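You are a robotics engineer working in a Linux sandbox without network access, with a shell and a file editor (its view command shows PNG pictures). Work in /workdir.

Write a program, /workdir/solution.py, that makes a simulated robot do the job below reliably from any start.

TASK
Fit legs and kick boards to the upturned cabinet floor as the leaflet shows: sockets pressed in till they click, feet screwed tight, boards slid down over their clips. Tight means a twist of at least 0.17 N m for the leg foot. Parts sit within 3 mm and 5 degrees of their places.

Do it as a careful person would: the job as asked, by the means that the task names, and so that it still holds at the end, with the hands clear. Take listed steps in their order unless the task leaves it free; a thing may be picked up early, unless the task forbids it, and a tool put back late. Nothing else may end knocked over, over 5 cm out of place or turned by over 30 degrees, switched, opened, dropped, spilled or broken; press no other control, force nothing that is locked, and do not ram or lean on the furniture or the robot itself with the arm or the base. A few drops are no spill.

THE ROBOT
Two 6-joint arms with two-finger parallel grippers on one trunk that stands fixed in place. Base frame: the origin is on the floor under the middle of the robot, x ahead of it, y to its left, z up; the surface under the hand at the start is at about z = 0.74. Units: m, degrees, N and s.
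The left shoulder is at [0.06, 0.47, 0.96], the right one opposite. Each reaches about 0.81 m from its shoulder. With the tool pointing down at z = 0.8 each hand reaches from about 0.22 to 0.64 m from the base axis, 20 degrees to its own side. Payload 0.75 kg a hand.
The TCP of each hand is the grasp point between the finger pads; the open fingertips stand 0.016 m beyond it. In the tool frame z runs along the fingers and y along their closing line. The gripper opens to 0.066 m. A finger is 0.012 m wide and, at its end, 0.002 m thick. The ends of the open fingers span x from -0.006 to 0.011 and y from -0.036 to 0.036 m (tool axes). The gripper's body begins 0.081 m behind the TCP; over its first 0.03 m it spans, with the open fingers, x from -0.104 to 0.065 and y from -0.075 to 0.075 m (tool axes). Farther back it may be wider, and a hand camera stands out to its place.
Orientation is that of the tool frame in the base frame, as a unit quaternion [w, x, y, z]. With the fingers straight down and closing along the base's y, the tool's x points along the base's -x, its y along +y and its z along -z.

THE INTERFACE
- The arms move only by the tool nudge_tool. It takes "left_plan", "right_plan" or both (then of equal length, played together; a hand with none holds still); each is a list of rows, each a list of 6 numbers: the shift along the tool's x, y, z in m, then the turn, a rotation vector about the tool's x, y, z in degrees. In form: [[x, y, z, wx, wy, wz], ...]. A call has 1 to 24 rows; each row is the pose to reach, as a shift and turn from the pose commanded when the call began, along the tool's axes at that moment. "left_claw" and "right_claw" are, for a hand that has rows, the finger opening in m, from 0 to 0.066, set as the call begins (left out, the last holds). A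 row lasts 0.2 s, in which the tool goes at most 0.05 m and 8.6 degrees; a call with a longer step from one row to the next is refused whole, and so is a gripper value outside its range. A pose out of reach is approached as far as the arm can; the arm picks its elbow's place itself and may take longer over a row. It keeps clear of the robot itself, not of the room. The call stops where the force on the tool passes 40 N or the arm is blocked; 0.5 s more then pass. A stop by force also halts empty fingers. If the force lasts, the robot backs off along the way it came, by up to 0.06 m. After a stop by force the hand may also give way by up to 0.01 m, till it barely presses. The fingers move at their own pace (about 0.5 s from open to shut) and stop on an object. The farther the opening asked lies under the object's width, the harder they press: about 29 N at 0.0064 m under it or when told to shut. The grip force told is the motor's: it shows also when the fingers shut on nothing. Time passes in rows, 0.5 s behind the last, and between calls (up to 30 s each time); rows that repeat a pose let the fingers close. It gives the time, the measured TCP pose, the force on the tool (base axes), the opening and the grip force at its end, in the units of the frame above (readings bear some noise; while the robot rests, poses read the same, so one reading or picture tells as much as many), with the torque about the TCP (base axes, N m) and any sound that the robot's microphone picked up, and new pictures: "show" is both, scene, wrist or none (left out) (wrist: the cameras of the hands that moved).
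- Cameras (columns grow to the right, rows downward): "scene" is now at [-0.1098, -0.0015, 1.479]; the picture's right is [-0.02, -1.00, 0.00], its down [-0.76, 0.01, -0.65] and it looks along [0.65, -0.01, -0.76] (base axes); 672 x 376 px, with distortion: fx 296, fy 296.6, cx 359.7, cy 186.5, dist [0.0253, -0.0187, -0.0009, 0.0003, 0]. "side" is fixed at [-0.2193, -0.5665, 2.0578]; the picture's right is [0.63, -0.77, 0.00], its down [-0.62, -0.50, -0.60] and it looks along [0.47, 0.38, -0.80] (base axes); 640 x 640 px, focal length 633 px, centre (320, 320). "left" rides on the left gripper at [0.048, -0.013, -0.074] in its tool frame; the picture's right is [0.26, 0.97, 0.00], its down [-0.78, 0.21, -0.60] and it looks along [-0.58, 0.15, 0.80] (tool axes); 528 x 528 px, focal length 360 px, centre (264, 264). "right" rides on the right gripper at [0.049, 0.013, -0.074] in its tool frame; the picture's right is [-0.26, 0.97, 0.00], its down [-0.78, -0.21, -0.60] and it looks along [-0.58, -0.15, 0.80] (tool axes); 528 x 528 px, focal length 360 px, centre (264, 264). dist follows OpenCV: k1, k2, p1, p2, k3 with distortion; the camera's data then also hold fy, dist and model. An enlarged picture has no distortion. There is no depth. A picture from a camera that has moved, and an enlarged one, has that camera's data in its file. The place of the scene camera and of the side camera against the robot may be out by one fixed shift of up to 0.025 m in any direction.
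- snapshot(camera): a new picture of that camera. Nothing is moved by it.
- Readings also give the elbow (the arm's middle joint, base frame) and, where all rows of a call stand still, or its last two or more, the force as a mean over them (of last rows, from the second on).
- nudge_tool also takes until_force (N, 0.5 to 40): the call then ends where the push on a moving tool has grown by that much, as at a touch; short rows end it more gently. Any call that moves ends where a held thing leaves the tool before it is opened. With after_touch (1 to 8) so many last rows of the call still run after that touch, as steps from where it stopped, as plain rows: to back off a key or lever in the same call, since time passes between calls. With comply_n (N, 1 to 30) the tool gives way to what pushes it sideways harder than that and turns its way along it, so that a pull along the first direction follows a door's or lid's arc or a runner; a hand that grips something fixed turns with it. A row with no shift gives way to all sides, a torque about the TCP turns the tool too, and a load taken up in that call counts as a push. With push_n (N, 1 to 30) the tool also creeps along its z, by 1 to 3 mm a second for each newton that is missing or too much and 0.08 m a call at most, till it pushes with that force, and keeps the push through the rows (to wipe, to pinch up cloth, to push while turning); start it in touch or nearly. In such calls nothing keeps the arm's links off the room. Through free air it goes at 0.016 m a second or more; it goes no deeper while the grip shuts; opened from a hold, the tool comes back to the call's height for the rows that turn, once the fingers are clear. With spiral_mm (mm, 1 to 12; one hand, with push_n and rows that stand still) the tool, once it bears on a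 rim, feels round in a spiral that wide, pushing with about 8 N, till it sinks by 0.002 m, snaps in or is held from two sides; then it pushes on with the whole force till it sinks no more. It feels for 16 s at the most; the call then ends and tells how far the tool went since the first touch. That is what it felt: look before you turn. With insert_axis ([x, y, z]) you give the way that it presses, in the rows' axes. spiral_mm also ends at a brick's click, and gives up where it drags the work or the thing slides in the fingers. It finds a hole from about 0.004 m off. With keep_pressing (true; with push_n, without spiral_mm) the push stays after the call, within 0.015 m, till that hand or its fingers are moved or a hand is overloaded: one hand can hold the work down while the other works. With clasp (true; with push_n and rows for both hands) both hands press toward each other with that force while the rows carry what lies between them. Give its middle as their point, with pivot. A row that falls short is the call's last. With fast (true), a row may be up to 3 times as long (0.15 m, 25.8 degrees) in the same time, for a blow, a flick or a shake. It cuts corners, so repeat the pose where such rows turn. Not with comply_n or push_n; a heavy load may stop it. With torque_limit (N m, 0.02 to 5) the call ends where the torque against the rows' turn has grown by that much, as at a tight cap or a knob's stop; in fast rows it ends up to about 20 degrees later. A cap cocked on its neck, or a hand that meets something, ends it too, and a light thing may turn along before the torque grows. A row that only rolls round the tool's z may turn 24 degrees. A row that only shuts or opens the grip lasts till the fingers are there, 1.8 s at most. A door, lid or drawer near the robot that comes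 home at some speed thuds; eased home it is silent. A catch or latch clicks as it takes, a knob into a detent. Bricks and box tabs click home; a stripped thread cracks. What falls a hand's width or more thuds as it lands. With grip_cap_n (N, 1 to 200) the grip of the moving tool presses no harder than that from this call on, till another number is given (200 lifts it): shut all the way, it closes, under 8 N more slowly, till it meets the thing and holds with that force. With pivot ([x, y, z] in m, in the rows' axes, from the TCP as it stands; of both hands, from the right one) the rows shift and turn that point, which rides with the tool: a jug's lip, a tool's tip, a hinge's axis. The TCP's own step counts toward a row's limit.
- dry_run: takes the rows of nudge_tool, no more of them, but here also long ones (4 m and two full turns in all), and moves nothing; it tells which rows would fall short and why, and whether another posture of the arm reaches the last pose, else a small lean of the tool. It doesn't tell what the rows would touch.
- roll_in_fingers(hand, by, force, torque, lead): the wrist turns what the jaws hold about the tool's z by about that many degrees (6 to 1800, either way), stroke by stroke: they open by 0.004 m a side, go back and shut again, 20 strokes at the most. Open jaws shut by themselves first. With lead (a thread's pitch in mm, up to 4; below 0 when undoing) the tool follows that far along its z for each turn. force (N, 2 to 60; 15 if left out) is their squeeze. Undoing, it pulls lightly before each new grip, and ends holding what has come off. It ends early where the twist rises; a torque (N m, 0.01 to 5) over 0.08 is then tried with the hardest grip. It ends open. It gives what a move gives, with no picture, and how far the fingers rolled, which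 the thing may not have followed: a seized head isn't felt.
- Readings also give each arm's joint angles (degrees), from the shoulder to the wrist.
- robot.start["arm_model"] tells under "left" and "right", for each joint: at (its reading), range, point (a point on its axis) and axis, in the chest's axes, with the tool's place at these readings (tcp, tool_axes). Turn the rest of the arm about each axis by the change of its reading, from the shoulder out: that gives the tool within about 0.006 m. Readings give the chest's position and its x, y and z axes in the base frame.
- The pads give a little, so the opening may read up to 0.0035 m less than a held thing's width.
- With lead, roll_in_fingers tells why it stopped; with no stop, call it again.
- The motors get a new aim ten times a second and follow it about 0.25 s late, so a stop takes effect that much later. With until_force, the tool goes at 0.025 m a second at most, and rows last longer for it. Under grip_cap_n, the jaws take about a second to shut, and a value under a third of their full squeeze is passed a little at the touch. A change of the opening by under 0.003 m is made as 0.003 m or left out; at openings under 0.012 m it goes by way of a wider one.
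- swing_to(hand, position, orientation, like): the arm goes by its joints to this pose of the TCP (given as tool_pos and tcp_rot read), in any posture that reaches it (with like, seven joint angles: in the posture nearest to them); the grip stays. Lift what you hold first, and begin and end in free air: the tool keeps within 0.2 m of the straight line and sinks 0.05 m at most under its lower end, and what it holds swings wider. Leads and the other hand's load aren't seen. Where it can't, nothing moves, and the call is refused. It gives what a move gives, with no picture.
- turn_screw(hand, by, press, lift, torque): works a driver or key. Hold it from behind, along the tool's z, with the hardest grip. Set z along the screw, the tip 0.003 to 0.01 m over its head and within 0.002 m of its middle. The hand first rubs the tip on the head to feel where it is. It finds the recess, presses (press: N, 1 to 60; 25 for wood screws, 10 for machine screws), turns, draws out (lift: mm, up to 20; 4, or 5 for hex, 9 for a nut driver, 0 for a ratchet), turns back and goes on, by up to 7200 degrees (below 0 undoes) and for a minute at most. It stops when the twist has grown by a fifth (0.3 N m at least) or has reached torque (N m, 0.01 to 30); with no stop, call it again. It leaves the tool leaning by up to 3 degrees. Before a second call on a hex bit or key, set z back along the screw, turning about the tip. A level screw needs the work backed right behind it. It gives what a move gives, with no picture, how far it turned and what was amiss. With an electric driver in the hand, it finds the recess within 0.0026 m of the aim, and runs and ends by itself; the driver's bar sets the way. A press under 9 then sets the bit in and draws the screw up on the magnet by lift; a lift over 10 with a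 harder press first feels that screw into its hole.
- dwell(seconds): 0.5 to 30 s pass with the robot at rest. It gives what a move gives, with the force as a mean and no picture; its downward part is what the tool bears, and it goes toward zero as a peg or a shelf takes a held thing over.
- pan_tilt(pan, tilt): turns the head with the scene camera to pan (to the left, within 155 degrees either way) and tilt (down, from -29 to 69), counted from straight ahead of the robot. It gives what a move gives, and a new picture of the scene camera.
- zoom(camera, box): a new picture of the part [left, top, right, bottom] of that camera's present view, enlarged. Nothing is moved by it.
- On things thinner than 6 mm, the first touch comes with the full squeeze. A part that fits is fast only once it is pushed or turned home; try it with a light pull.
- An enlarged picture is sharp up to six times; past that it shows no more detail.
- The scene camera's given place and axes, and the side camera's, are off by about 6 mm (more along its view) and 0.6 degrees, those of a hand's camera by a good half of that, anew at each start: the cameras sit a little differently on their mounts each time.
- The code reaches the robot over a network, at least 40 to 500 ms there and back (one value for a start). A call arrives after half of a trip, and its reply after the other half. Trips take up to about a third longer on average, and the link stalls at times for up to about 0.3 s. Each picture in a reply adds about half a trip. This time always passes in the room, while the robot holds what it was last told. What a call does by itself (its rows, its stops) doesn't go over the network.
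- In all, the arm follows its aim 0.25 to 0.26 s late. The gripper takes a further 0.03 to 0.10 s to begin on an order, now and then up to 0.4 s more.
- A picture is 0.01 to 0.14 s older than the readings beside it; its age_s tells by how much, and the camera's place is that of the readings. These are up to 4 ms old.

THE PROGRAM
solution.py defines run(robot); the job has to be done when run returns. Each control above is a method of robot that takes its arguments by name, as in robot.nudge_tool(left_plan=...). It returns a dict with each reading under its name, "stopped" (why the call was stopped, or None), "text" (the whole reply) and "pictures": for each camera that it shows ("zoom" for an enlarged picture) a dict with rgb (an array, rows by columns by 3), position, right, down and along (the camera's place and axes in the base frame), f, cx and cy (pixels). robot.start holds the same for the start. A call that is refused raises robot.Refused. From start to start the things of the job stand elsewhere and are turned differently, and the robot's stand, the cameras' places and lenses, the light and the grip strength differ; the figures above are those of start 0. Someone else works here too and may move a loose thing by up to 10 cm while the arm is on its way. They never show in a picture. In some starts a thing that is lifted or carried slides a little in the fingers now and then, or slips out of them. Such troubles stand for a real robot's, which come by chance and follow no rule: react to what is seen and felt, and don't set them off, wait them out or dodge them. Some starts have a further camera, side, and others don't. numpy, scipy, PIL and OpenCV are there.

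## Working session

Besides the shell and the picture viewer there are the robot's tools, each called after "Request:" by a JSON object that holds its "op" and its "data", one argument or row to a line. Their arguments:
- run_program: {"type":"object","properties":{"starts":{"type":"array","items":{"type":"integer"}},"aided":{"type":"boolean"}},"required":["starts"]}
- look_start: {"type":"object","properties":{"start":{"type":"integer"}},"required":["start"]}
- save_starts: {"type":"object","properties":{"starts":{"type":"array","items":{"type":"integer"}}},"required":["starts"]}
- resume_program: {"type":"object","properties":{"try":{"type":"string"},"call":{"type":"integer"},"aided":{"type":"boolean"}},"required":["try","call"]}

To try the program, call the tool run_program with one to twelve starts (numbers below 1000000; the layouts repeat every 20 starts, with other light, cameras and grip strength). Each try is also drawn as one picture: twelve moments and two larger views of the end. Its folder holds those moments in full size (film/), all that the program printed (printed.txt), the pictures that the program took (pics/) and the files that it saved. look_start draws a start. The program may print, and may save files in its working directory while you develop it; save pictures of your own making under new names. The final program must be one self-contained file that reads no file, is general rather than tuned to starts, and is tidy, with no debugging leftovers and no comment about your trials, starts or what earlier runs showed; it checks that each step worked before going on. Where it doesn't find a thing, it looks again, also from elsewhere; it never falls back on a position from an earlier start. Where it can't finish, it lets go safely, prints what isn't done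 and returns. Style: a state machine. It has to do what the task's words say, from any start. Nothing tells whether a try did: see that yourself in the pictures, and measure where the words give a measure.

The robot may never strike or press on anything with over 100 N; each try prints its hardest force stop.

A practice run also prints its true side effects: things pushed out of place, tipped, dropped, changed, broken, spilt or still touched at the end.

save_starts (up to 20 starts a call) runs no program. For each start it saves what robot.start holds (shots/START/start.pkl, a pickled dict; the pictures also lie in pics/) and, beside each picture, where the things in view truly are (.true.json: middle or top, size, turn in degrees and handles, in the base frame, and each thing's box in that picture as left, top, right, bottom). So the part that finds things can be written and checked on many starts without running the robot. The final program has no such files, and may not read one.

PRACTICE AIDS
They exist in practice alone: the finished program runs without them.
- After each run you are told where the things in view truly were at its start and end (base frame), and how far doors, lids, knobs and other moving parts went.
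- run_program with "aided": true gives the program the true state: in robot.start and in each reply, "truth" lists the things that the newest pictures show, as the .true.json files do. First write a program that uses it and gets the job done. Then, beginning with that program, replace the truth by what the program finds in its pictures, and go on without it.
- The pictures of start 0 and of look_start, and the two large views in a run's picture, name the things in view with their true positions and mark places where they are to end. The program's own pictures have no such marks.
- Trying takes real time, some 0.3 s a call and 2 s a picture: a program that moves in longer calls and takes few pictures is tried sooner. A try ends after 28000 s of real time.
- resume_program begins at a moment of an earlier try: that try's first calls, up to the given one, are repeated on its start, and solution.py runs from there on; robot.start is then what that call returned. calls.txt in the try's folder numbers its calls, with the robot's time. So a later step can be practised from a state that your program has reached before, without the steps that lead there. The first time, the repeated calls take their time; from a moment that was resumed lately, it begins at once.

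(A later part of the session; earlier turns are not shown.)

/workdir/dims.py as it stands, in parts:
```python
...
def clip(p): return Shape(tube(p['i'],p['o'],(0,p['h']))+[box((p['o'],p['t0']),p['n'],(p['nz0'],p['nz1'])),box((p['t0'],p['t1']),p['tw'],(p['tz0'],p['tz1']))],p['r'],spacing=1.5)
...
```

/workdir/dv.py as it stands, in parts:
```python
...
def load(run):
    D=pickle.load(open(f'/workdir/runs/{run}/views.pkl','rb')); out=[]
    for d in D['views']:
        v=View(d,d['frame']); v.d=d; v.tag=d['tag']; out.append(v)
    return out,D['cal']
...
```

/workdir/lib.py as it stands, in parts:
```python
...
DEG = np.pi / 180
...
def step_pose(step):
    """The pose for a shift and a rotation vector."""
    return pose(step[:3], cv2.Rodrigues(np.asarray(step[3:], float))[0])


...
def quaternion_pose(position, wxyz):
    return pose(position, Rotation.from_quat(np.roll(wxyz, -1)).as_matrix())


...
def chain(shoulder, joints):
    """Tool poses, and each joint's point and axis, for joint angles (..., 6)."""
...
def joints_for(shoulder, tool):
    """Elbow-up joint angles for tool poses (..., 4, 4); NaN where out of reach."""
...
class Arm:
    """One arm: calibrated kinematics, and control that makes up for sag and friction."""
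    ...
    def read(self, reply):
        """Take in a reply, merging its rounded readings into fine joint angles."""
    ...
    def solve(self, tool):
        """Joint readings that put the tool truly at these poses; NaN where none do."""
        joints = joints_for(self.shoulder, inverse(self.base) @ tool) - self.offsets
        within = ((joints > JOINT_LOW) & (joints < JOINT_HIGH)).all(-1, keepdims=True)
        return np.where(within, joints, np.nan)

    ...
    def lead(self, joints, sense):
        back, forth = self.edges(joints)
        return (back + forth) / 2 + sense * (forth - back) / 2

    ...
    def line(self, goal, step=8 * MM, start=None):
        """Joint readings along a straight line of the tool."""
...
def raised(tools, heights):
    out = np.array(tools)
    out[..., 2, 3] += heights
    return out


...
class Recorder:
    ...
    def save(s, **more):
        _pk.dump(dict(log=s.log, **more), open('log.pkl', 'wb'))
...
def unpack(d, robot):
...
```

```bash
cd /workdir && grep -v "free\|snap" runs/021_start0/o.txt | cut -c1-150 | tail -n +28; grep -v "free\|snap" runs/021_start4/o.txt | cut -c1-150| tail -n 75 | awk 'NR<30 || /entry|hand|-6.0|>>>/'
```

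```text
[121]     to -6.0 F2: [ 1.   0.1 -3.  -0.1 -0.2 -0.3] [-5. -6.  5.]
[122]     to -11.0 F8: [ 1.2  0.3 -6.2  0.1 -0.2 -0.3] [-3. -2. 12.]
[123]     to -11.0 F15: [ 1.2  0.4 -7.   0.4  0.  -0.3] [ 2.  0. 16.]
[124]     to -11.0 F22: [  0.   -0.1 -10.9   0.7   0.4  -0.5] [12. 10. 17.]
[125]     to -10.9 F0: [  0.1  -0.4 -10.6   0.4   0.1  -0.4] [ 4.  5. -1.]
[131]   floor [-0.33 -0.02 -0.08] 0.82
[133] == socket #2 left at [500. 252. 760.] tilt 0 cost 0.0 t=247 real=325/282
[135]   seen [ 0.49 -0.02 -1.18 -0.19] 0.77 0.77
[142]   in hand [-0.32  0.61 -0.4   0.21  0.48 -0.11] gap 40.0 0.67
[145]   in hand [-0.09  0.05  0.07 -0.12 -0.25  0.05] gap 40.0 0.69
[145]   entry [ 0.28 -0.54 -0.23 -0.04] 0.73 tilt 0 [-45.  40.  82.   6.  58. -42.]
[146]     to 0.0 F0: [-2.  -0.4 -0.9  0.1  0.1 -0.1] [-0.  0.  1.]
[147]     to 0.0 F0: [ 0.2 -1.3  0.9 -0.1 -0.  -0.2] [-0. -0.  1.]
[148]     to 0.0 F0: [-0.6  0.1 -0.9  0.2  0.1 -0.1] [-1. -0.  0.]
[149]     to -6.0 F2: [ 0.7  0.3 -4.7 -0.2 -0.4 -0. ] [ 0. -0.  6.]
[150]     to -11.0 F8: [ 0.6  0.4 -6.9 -0.2 -0.3  0. ] [-0.  1. 12.]
[151]     to -11.0 F15: [  0.4   0.4 -10.1  -0.4  -0.4   0.1] [ 2. -1. 16.]
[152]     to -11.0 F22: [  0.7   0.3 -11.3  -0.4  -0.4   0.1] [ 2. -4. 19.]
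[153]     to -11.3 F0: [  0.1   0.7 -11.1  -0.2  -0.2   0. ] [-2.  2. -5.]
[158]   floor [-0.27  0.17  0.04] 0.81
[160] == socket #3 left at [668.  47. 760.] tilt 45 cost 5.6 t=297 real=389/341
[163]   seen [ 1.93 -0.9  -0.37  0.24] 0.86 0.80
[165] >>> Setback: the left arm cannot reach that far
[176]   NEW [] missing []
[176] == socket #3 left at [670.  46. 760.] tilt 50 cost 5.8 t=323 real=421/368
[179]   seen [ 0.18  0.38 -0.54 -0.  ] 0.80 0.71
[185]   in hand [-3.99 -1.27  1.07  7.48 -0.49  4.72] gap 42.1 0.75
[187]   in hand [-0.19  0.59  0.36 -2.04 -0.05 -1.19] gap 41.4 0.76
[188]     to 0.0 F0: [-2.8 -4.7  2.3 -0.3  0.  -0.2] [-1.  2.  2.]
[189]     to 0.0 F0: [ 0.8 -1.9  1.8 -0.5 -0.4 -0.3] [-0.  0.  0.]
[190]     to -2.5 F0: [ 1.1 -0.7  0.6 -0.1 -0.4 -0.2] [-2.  4.  5.]
[196]   floor [0.01 0.   0.  ] 0.79
[198] == socket #3 right at [420. -41. 778.] tilt 0 cost 0.0 t=371 real=481/426
[201]   seen [-0.46  0.97 -1.4   0.44] 0.74 0.74
[206]   in hand [-0.5  -0.52 -0.31 -0.12  0.49  0.12] gap 40.0 0.66
[208]   in hand [-0.13  0.14  0.14 -0.88 -0.17 -0.15] gap 40.0 0.66
[208]   entry [0.12 0.05 0.06 0.05] 0.88 tilt 1 [ 52.  53.  56.  -3.  69. -39.]
[209]     to 0.0 F0: [ 1.3 -0.9 -0.2  0.2 -0.2 -0.2] [1. 0. 1.]
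[210]     to 0.0 F0: [-0.4 -1.  -1.7 -0.3  0.4 -0.1] [ 0. -0.  0.]
[211]     to 0.0 F0: [-0.9 -0.6 -1.4 -0.3  0.2  0.1] [-2. -2.  1.]
[212]     to 0.0 F0: [ 0.4  0.9  2.1  0.2 -0.2  0.1] [0. 1. 1.]
[213]     to -6.0 F2: [ 0.1  0.8 -3.9  0.2 -0.2  0.1] [ 0. -1.  4.]
[214]     to -11.0 F8: [-0.   1.  -7.3  0.2 -0.1 -0. ] [-2. -4. 13.]
[215]     to -11.0 F15: [ 0.1  0.9 -8.1  0.2 -0.1  0.1] [ 2.  2. 16.]
[216]     to -11.0 F22: [ -0.1   1.  -11.1   0.2  -0.1   0.1] [ 4.  4. 18.]
[217]     to -11.0 F29: [  0.3   1.1 -11.6   0.4  -0.2   0. ] [ 3.  4. 22.]
[218]     to -11.6 F0: [ -1.7  -1.4 -10.9  -0.3   0.2   0.1] [-1. -2. -6.]
[224]   floor [-1.49 -2.36  0.01] 0.78
[226] == post #4 left at [608. 276. 780.] tilt 5 cost 0.0 t=422 real=555/497
[228]   seen [ 1.2   0.25 -2.    1.44] 0.66 0.72
[233]   in hand [-0.9   0.86 -0.52 -0.26 -0.09 -0.05] gap 29.2 0.75
[235]   in hand [ 0.21 -0.28 -0.18  0.11  0.05  0.04] gap 29.2 0.82
[235]   entry [ 0.75  0.06 -1.71  0.06] 0.68 tilt 5 [-38.  55.  42.   8.  79. -35.]
[236]     to 0.0 F0: [ 0.7  3.1 -2.4  0.3  0.4  0.2] [ 3. -2.  4.]
[237]     to 0.0 F0: [ 1.   1.1  0.8 -0.1 -0.2  0.1] [ 1. -1.  2.]
[238]     to 0.0 F0: [ 1.5 -0.2  0.9 -0.3 -0.3  0.1] [-0. -1.  0.]
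[239]     to 0.0 F0: [ 0.1 -2.2  1.1 -0.2 -0.2 -0.1] [ 1.  0. -0.]
[240]     to -6.0 F2: [-0.  -0.4 -8.4 -0.  -0.2 -0.1] [ 4. -1.  2.]
[241]     to -24.0 F0: [ -0.3   0.  -23.2   0.2   0.1  -0.1] [-1.  2.  3.]
[242]     to -24.0 F4: [  0.1  -0.2 -23.5   0.1  -0.   -0.1] [ 2. -3. 10.]
[243]     to -23.5 F0: [  0.   -0.5 -22.1   0.1   0.1  -0. ] [-4.  3. -1.]
[249]   floor [-0.02  0.04  0.01] 0.79
[251] == post #5 right at [283. 139. 780.] tilt 25 cost 0.3 t=470 real=619/559
[254]   seen [-0.02  1.43 -1.58 -1.59] 0.86 0.84
[260]   in hand [-2.3  -0.18  0.08 -0.39 -0.55  0.02] gap 29.2 0.81
[263]   in hand [ 0.12 -0.05 -0.12  0.05  0.07  0.05] gap 29.2 0.73
[263]   entry [ 2.17  0.28 -2.13 -0.34] 0.64 tilt 25 [ 48.  61.  34. -21.  69.  52.]
[264]     to 0.0 F0: [-0.3 -0.4 -1.1  0.2 -0.2  0. ] [-0.  0.  1.]
[265]     to -6.0 F2: [ -1.5  -1.5 -13.8  -0.7   0.6  -0.1] [3. 2. 1.]
[266]     to -24.0 F0: [ -0.5  -0.8 -22.4  -0.8   0.1   0.2] [-1. -0.  6.]
[267]     to -24.0 F4: [ -0.3  -0.7 -22.6  -0.5  -0.1   0.1] [ 1.  2. 11.]
[268]     to -22.6 F0: [ -0.5  -0.7 -21.5  -0.3   0.1  -0.1] [-3. -4. -1.]
[274]   floor [0.05 0.02 0.  ] 0.80
[276] == post #6 left at [471. 497. 780.] tilt 0 cost 0.0 t=521 real=684/622
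[278]   seen [ 0.94  0.85 -1.39  2.73] 0.67 0.68
[283]   in hand [-0.42  1.54 -0.45 -1.    0.06  0.1 ] gap 29.2 0.74
[285]   in hand [ 0.05 -0.2  -0.13  0.12 -0.08 -0.15] gap 29.2 0.81
[285]   entry [ 0.47 -0.2  -1.08  0.12] 0.65 tilt 1 [-45.  35.  80.   4.  65. -41.]
[286]     to 0.0 F0: [ 1.3  1.6 -0.3  0.1 -0.1  0.2] [ 1. -0.  1.]
[287]     to 0.0 F0: [0.8 0.6 0.8 0.1 0.1 0.1] [-0.  0.  1.]
[288]     to 0.0 F0: [-0.5  0.7 -1.6  0.1  0.1 -0. ] [-1.  0.  0.]
[289]     to 0.0 F0: [-0.1 -0.6  0.8 -0.2 -0.1  0. ] [1. 0. 1.]
[290]     to -6.0 F2: [-0.1  0.2 -8.2 -0.1 -0.4 -0.1] [ 1. -0.  2.]
[291]     to -24.0 F0: [  0.4  -0.1 -23.5   0.   -0.2  -0. ] [-1.  1.  4.]
[292]     to -24.0 F4: [  0.6  -0.1 -23.6  -0.   -0.2  -0.1] [-1.  2.  8.]
[293]     to -23.6 F0: [  0.2   0.  -23.5   0.   -0.1  -0.1] [-1.  2. -1.]
[298]   floor [-0.01 -0.01 -0.  ] 0.79
[300] == post #7 left at [670. 339. 780.] tilt 15 cost 0.1 t=566 real=748/686
[302]   seen [ 1.6   0.69 -1.71 -1.  ] 0.66 0.70
[310]   in hand [-0.19  0.68 -0.8   0.05  0.04  0.22] gap 29.2 0.70
[313]   in hand [ 0.14 -0.18 -0.28 -0.01 -0.04 -0.21] gap 29.2 0.80
[313]   entry [-0.88 -0.9  -0.8  -0.18] 0.69 tilt 15 [-54.  56.  41.  -4.  72.  42.]
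[314]     to 0.0 F0: [ 0.1 -0.1 -3.8  0.  -0.2 -0.1] [ 2. -3.  2.]
[315]     to 0.0 F0: [-1.1  0.4  0.7  0.2  0.3  0.1] [-0.  1.  1.]
[316]     to 0.0 F0: [-0.4  0.5  1.7  0.1 -0.1 -0.3] [-1.  1. -0.]
[317]     to 0.0 F0: [-0.  -0.6  0.5 -0.1 -0.   0.2] [ 1. -1.  1.]
[318]     to -6.0 F2: [ 0.3 -0.7 -5.2 -0.2 -0.2 -0.2] [-1.  2.  2.]
[319]     to -21.2 F0: [  0.5  -0.9 -19.3  -0.2  -0.2   0.1] [-0. -1.  1.]
[320]     to -24.0 F0: [  0.6  -0.8 -23.   -0.2  -0.1   0.2] [-2.  3.  1.]
[321]     to -24.0 F4: [  0.6  -0.7 -23.5  -0.2  -0.2  -0.2] [ 2. -3.  8.]
[322]     to -23.5 F0: [  0.2  -0.5 -20.7  -0.   -0.   -0.2] [-3.  3. -1.]
[322] >>> Setback: the post stuck on its way down
[322] END t=617 real=820/757
[124]     to -6.0 F2: [ 0.7  0.1 -3.1  0.1 -0.3  0.2] [ 1. -1.  4.]
[125]     to -11.0 F8: [ 0.7  0.2 -6.4  0.2 -0.2  0.1] [ 1. -0.  9.]
[126]     to -11.0 F15: [ 0.9  0.2 -7.2  0.4 -0.1  0.1] [ 7.  4. 14.]
[127]     to -11.0 F22: [ -1.8  -1.1 -11.5   0.6   0.6  -0.4] [ 8.  3. 17.]
[128]     to -11.5 F0: [ -2.8  -2.3 -11.4   0.1   0.7  -0.5] [-5. -4. -3.]
[134]   floor [-2.65 -1.4  -0.68] 0.82
[136] == socket #2 left at [404. 426. 760.] tilt 0 cost 0.0 t=262 real=351/322
[138]   seen [ 0.61  0.85 -1.33 -0.32] 0.82 0.84
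[143]   in hand [-1.01  0.62 -0.33 -0.24 -0.33  0.1 ] gap 39.9 0.74
[145]   in hand [ 0.03  0.05  0.06 -0.09  0.04 -0.  ] gap 39.9 0.73
[145]   entry [0.06 0.22 0.18 0.03] 0.71 tilt 0 [-45.  52.  57.   3.  68. -43.]
[146]     to 0.0 F0: [-2.3 -2.2 -1.1 -0.1 -0.1 -0.3] [-1.  0.  1.]
[147]     to 0.0 F0: [-1.2  2.1 -1.5  0.4  0.4  0. ] [ 1. -2.  0.]
[148]     to 0.0 F0: [-1.9  3.  -2.1  0.3  0.2 -0. ] [-3.  3.  1.]
[149]     to 0.0 F0: [ 1.   0.7  1.  -0.  -0.1 -0.1] [-3.  2.  1.]
[150]     to -6.0 F2: [ 0.8  0.1 -4.2  0.   0.  -0. ] [-4.  3.  6.]
[151]     to -11.0 F8: [ 0.9  0.1 -7.6 -0.1 -0.1  0. ] [-0.  1. 13.]
[152]     to -11.0 F15: [ 0.9 -0.  -8.7 -0.2 -0.2  0. ] [-0. -1. 17.]
[153]     to -11.0 F22: [  1.    0.  -12.3  -0.1  -0.1   0. ] [ 3. -4. 20.]
[154]     to -12.3 F0: [  0.7   0.4 -10.4   0.3   0.2  -0. ] [-6.  6. -4.]
[160]   floor [ 0.03  0.34 -0.03] 0.80
[162] == socket #3 left at [422. 225. 760.] tilt 45 cost 1.3 t=312 real=416/385
[165]   seen [ 1.38  0.02 -0.8  -0.24] 0.83 0.83
[170]   in hand [-1.48  0.72 -0.15 -0.13  0.27  0.07] gap 39.9 0.69
[174]   in hand [ 1.04 -0.25 -0.2   0.62  1.82  0.1 ] gap 39.9 0.67
[174]   entry [-0.08  0.47  0.9   0.05] 0.83 tilt 47 [-47.  61.  53. -49.  39.  78.]
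[175]     to 0.0 F0: [-1.5 -2.4  0.5 -0.2  0.1 -0.1] [-4.  4.  2.]
[176]     to 0.0 F0: [ 1.5 -3.6  4.  -0.6 -0.8  0.1] [ 0. -1.  1.]
[177]     to 0.0 F0: [-1.2  0.5 -0.2  0.3 -0.2 -0.4] [-4.  2.  1.]
[179]     to -6.0 F2: [ 1.8 -0.3 -0.2 -0.4 -0.   0.1] [-3.  3.  6.]
[184]     to -6.0 F2: [ 3.4 -1.1 -0.4 -0.2 -0.3 -0. ] [-4.  6.  7.]
[187]     to -6.0 F2: [ 0.3 -2.2 -2.6 -0.1 -0.5 -0.5] [-2.  1.  4.]
[190]   in hand [ 0.08 -0.05 -0.18  0.07  0.45 -0.11] gap 39.9 0.66
[190]   entry [-2.89  3.16  0.63 -0.26] 0.78 tilt 48 [-47.  60.  55. -50.  38.  80.]
[195]     to -6.0 F2: [ 0.4 -1.5 -2.1 -0.3 -0.3 -0.3] [-2. -0.  3.]
[197]     to -6.0 F2: [ 0.9 -1.4  0.  -0.4 -0.1 -0.1] [-4.  6.  6.]
[202]     to -6.0 F2: [ 1.8 -1.  -0.1 -0.6 -0.2  0. ] [-3.  2.  7.]
[205]   in hand [ 0.07 -0.03 -0.2  -0.    0.4  -0.1 ] gap 39.9 0.65
[205]   entry [ 2.97  3.82 -0.64 -0.68] 0.34 tilt 48 [-46.  61.  53. -51.  39.  81.]
[210]     to -6.0 F2: [ 3.  -2.1  1.5 -0.6 -0.3  0.4] [-0.  2.  7.]
[215]     to -6.0 F2: [ 0.3 -3.3  0.9 -0.7 -0.2  0.1] [-5.  6. 11.]
[220]     to -6.0 F2: [ 0.4 -2.3  0.8 -0.6 -0.4 -0.2] [-1.  2.  5.]
[221] >>> Setback: the socket would not go in
```

```bash
cd /workdir && cat > tmp/t.py <<'E'
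import sys; sys.path.insert(0,'/workdir')
from lib import *
import pickle
def show(run,a0,a1):
  D=pickle.load(open(f'runs/{run}/log.pkl','rb')); job=unpack(D['last'],None); LG=D['log']; ref=None
  for i,l in enumerate(LG[:-1]):
    if a0<=l['n']<=a1 and l['name']=='nudge_tool':
        r,k=l['reply'],l['args']; j=0 if 'left_plan' in k else 1; a=job.hands[j]; a.read(r); aim=LG[i+1]['aims'][j]
        tool,p,ax=chain(a.shoulder,a.joints); f=np.array(r.get(a.side+'_mean force',a.force)); tau=np.cross(ax,tool[:3,3]-p)@f+ax@a.moment
        if ref is None: ref=a.joints; up=a.solve(raised(a.tool,.01))-a.joints; print('posture',ref/DEG,'up10',up/DEG,'band',(a.lead(ref,1)-a.lead(ref,0))/DEG)
        print(l['n'],len(k[a.side+'_plan']),'q',(a.joints-ref)/DEG,'aim-q',(aim-a.joints-a.lead(a.joints,0))/DEG,'tau',-tau)
show('021_start4',175,187); show('021_start4',146,149); show('021_start0',286,289)
E
python3 tmp/t.py
```

```text
posture [-47.1   60.98  52.57 -48.36  39.02  77.15] up10 [ 0.   -1.12  0.21  0.81  0.57 -1.08] band [0.24 0.94 0.5  0.18 0.2  0.3 ]
175 10 q [0. 0. 0. 0. 0. 0.] aim-q [ 0.21  0.8  -0.2  -0.08 -0.22  0.47] tau [ 0.62  0.   -1.02 -0.08 -0.93  0.03]
176 10 q [ 0.01 -0.29  0.13 -0.31 -0.7   0.67] aim-q [ 0.39  0.96 -0.05  0.32  0.45 -0.04] tau [ 0.07  0.82  0.62  0.13  0.13 -0.01]
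177 10 q [ 0.12 -0.29  0.48  0.45  0.1   0.25] aim-q [ 0.37  1.03 -0.32 -0.24 -0.01  0.13] tau [ 0.81  0.13 -0.58 -0.02 -0.67 -0.01]
178 10 q [ 0.24 -0.11  0.6   0.07 -0.39  0.33] aim-q [ 0.3   0.93 -0.53 -0.05  0.42  0.01] tau [ 0.47  0.22 -0.63 -0.01 -0.65  0.06]
179 8 q [ 0.39  0.46 -0.02 -0.84 -0.24  1.11] aim-q [ 0.13  1.6  -0.09  0.53  0.05  0.08] tau [ 0.41  3.24  0.87  0.37 -0.66  0.09]
180 10 q [ 0.41 -0.11  0.64 -0.13 -0.13  0.36] aim-q [ 0.12  0.91 -0.71  0.17  0.34 -0.1 ] tau [ 0.5   0.3  -0.71 -0.01 -0.79  0.03]
181 10 q [ 0.4  -0.03  0.01 -0.05  0.07  0.16] aim-q [ 0.03  0.81 -0.25  0.21  0.19  0.01] tau [ 0.64  0.05 -0.89 -0.06 -0.85  0.02]
182 10 q [ 0.4  -0.26  0.48  0.06  0.04  0.25] aim-q [-0.07  0.98 -0.58  0.17  0.18 -0.07] tau [ 0.5   0.03 -0.97 -0.1  -0.85  0.01]
183 10 q [ 0.38 -0.19  0.16  0.06  0.07  0.25] aim-q [-0.15  0.97 -0.35  0.18  0.12 -0.11] tau [ 0.3   0.38 -0.35 -0.04 -0.51 -0.02]
184 8 q [ 0.36  0.89 -1.01  0.09  0.07  0.37] aim-q [-0.21  1.18  0.86 -0.19 -0.32  0.66] tau [ 0.42  3.09  0.61  0.28 -0.81  0.08]
185 10 q [ 0.39  0.02  0.33  0.25 -0.06  0.06] aim-q [-0.24  0.78 -0.44  0.01  0.2   0.04] tau [ 0.72  0.01 -0.93 -0.08 -0.91 -0.01]
186 10 q [ 0.24 -0.15  0.17  0.29  0.09  0.05] aim-q [-0.18  0.88 -0.3  -0.1   0.07  0.11] tau [ 0.28  0.26 -0.42 -0.03 -0.52  0.01]
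187 8 q [ 0.09  0.89 -0.59 -0.22 -0.22  1.06] aim-q [-0.04  1.1   0.47 -0.01 -0.05  0.06] tau [ 0.65  2.13  0.72  0.24 -0.42 -0.07]
posture [-45.44  52.12  57.3    2.86  68.38 -43.43] up10 [ 0.   -0.85 -0.36  0.    1.21 -0.01] band [0.24 0.89 0.5  0.18 0.2  0.3 ]
146 10 q [0. 0. 0. 0. 0. 0.] aim-q [ 0.35  0.97  0.12 -0.04  0.26  0.05] tau [ 0.25  0.28 -0.12  0.05 -0.28 -0.  ]
147 10 q [ 0.43  0.23 -0.37 -0.07  0.87  0.12] aim-q [ 0.23  0.81  0.15 -0.01 -0.21 -0.03] tau [0.11 0.27 0.34 0.06 0.16 0.05]
148 10 q [ 0.43 -0.23  0.64 -0.01  0.08  0.15] aim-q [ 0.19  1.18 -0.87 -0.06  0.37 -0.09] tau [ 0.08 -0.35 -1.12  0.12 -0.87  0.07]
149 10 q [ 0.46 -0.04 -0.36 -0.03  0.48  0.28] aim-q [ 0.11  1.15 -0.38 -0.05  0.17 -0.28] tau [-0.08 -0.15 -0.78  0.03 -0.67 -0.01]
posture [-45.01  34.31  80.17   4.48  65.45 -41.33] up10 [-0.   -0.81 -0.64  0.01  1.45 -0.02] band [0.24 0.79 0.5  0.18 0.2  0.3 ]
286 11 q [0. 0. 0. 0. 0. 0.] aim-q [-0.19  0.78  0.44 -0.11 -0.15  0.07] tau [-0.07  0.27  0.15 -0.05 -0.05  0.02]
287 10 q [-0.09  0.05 -0.32 -0.07  0.38  0.09] aim-q [-0.26  0.72  0.72 -0.15 -0.49  0.05] tau [-0.16  0.44  0.23 -0.06 -0.06 -0.05]
288 10 q [-0.18  0.15  0.   -0.11  0.04  0.1 ] aim-q [-0.23  0.59  0.52 -0.13 -0.32  0.03] tau [-0.16  0.49  0.26 -0.06 -0.05  0.02]
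289 10 q [-0.23 -0.19  0.09 -0.15 -0.13  0.03] aim-q [-0.18  0.85  0.41 -0.09 -0.14  0.08] tau [-0.11  0.48  0.33 -0.02  0.02  0.05]
```

```bash
cd /workdir && cat exp7.py; cat > tmp/t.py <<'E'
import sys; sys.path.insert(0,'/workdir')
from lib import *
import pickle
D=pickle.load(open('runs/009_start0/log.pkl','rb'))
class F: start=D['start']
a=Arm(F,'left'); cmd=a.tool.copy(); rows=[]
for n,l in enumerate(D['log']):
    r=l['reply']; k=l['args']
    if l['name']=='swing_to' and k['hand']=='left': cmd=quaternion_pose(k['position'],k['orientation'])
    elif l['name']=='nudge_tool' and 'left_plan' in k:
        s=np.array(k['left_plan'][-1],float); s[3:]*=DEG; cmd=cmd@step_pose(s)
    else: continue
    a.read(r); aim=joints_for(a.shoulder,cmd); tool,p,ax=chain(a.shoulder,a.joints)
    f=np.array(r.get('left_mean force',a.force)); tau=np.cross(ax,tool[:3,3]-p)@f+ax@a.moment
    rows.append(np.r_[aim/DEG,a.joints/DEG,-tau])
rows=np.array(rows); print(len(rows)); np.save('tmp/e7.npy',rows)
W=1500;H=170; I=np.full((H*6,W,3),255,np.uint8)
for j in range(6):
    for col,v,sc in(((0,0,255),rows[:,j]-np.median(rows[:,j]),28),((0,0,0),rows[:,6+j]-np.median(rows[:,6+j]),28),((0,160,0),rows[:,12+j],[28,28,28,100,50,200][j])):
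        pts=np.c_[np.arange(len(v))*W/len(v),H*(j+.5)-np.clip(v*sc,-H/2,H/2)].astype(np.int32); cv2.polylines(I,[pts],False,col,1,cv2.LINE_AA)
    cv2.line(I,(0,H*j),(W,H*j),(180,180,180))
cv2.imwrite('tmp/p.png',I)
E
python3 tmp/t.py
```

```text
def run(robot):
    robot=Recorder(robot); np.set_printoptions(precision=2,suppress=True,linewidth=170,formatter={'float':lambda v:f'{v:6.2f}'})
    a=Arm(robot,'left'); b=Arm(robot,'right'); b.swing(b.solve(shift(.25,-.55,1.05)@TOOL_DOWN))
    out=open('o.txt','w')
    for T in (shift(.42,.2,.96)@turn('y',-20)@TOOL_DOWN, shift(.56,.1,.96)@turn('y',-35)@TOOL_DOWN):
        q=a.solve(T); a.swing(q); print('posture',q/DEG,file=out)
        for name,d,pre,n in(('J1',[.025,0,0,0,0,0],2,18),('J6',[0,0,0,0,0,.1],2,18),('J5',[0,0,0,0,.08,0],2,18),('weak',[0,-.1,.2,0,-.1,0],7,18)):
            d=np.array(d)*DEG; a.send([a.aim+d/abs(d).max()*pre*DEG]*3); q0=a.joints; S=[]
            for i in range(n):
                a.send([a.aim+d]); S.append((a.joints-q0)/DEG)
            S=np.array(S)
            for j in range(6):
                if abs(S[:,j]).max()>.09: print(name,j+1,S[:,j],file=out)
    out.close(); robot.save()
154
```

View /workdir/tmp/p.png

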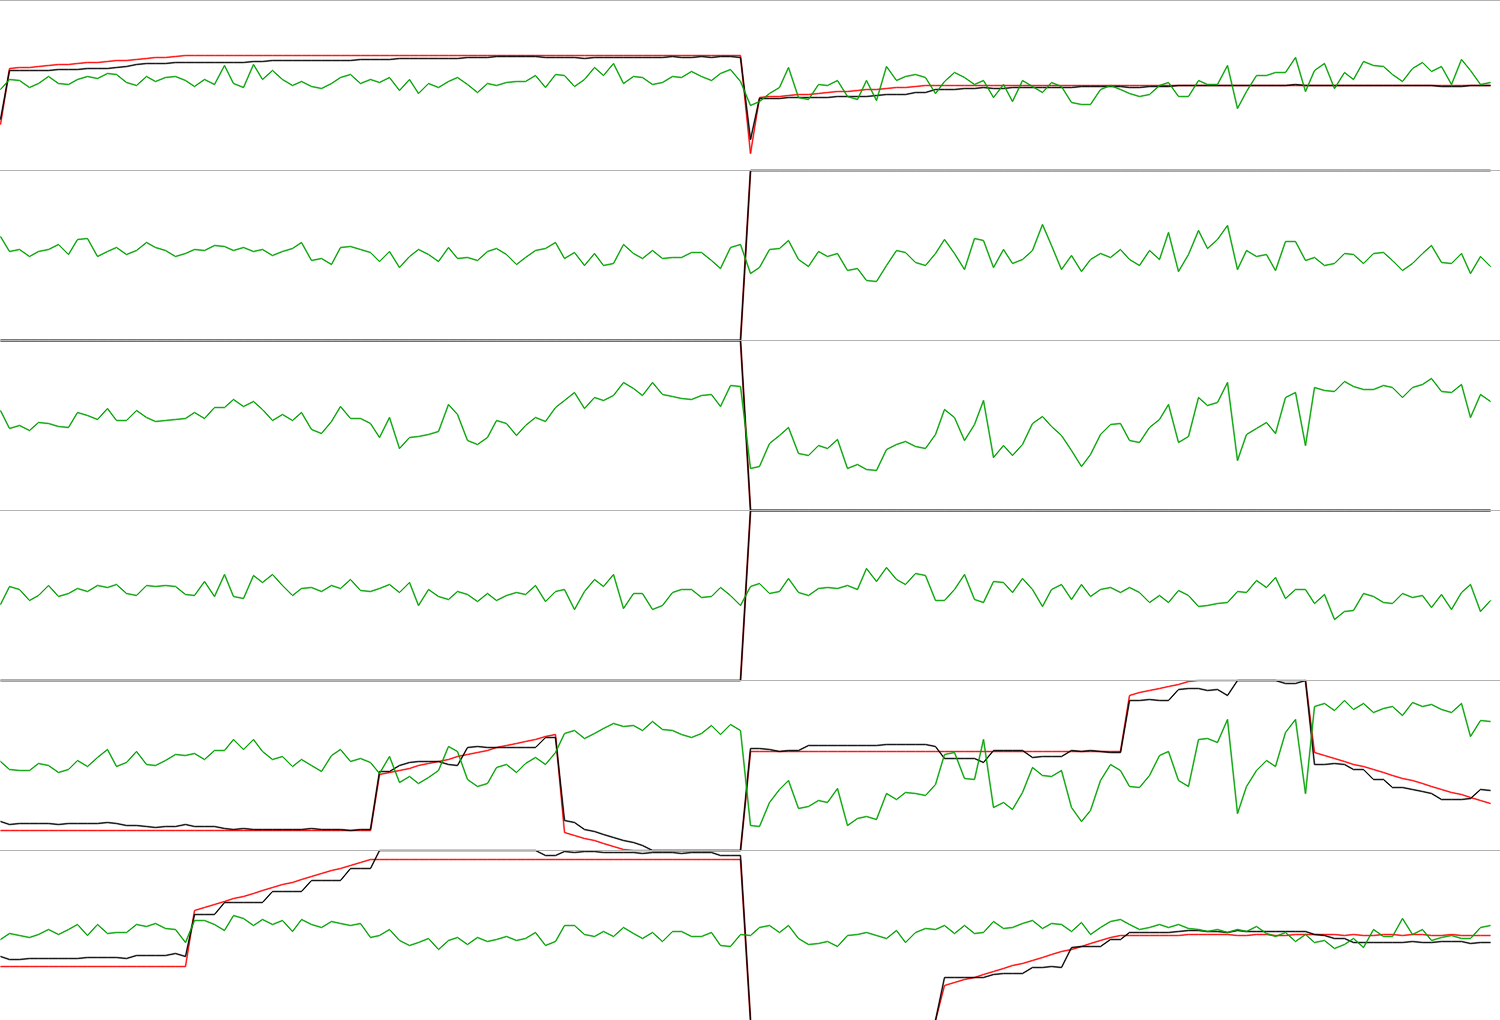

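```bash
cd /workdir && ls && wc -l src/*
```

```text
build.py
cal0.py
cal1.py
cal2.py
cal3.py
cal4.py
cal5.py
carve.py
col.py
det.py
dev_rec.py
dims.py
dv.py
exp1.py
exp10.py
exp11.py
exp12.py
exp13.py
exp2.py
exp3.py
exp4.py
exp5.py
exp6.py
exp7.py
exp8.py
exp9.py
explib.py
fixdims.py
lg.py
lib.py
par.sh
pics
plan.py
reach.py
runs
shots
show.py
solution.py
src
srv0.py
srv1.py
srv2.py
start0
tmp
tools.py
tq.py
xlib.py
  103 src/p1_base.py
  165 src/p2_shapes.py
  232 src/p3_vision.py
  204 src/p4_arm.py
  121 src/p5_calib.py
  321 src/p6_things.py
  281 src/p7_plan.py
  281 src/p8_skills.py
   96 src/p9_job.py
 1804 total
```

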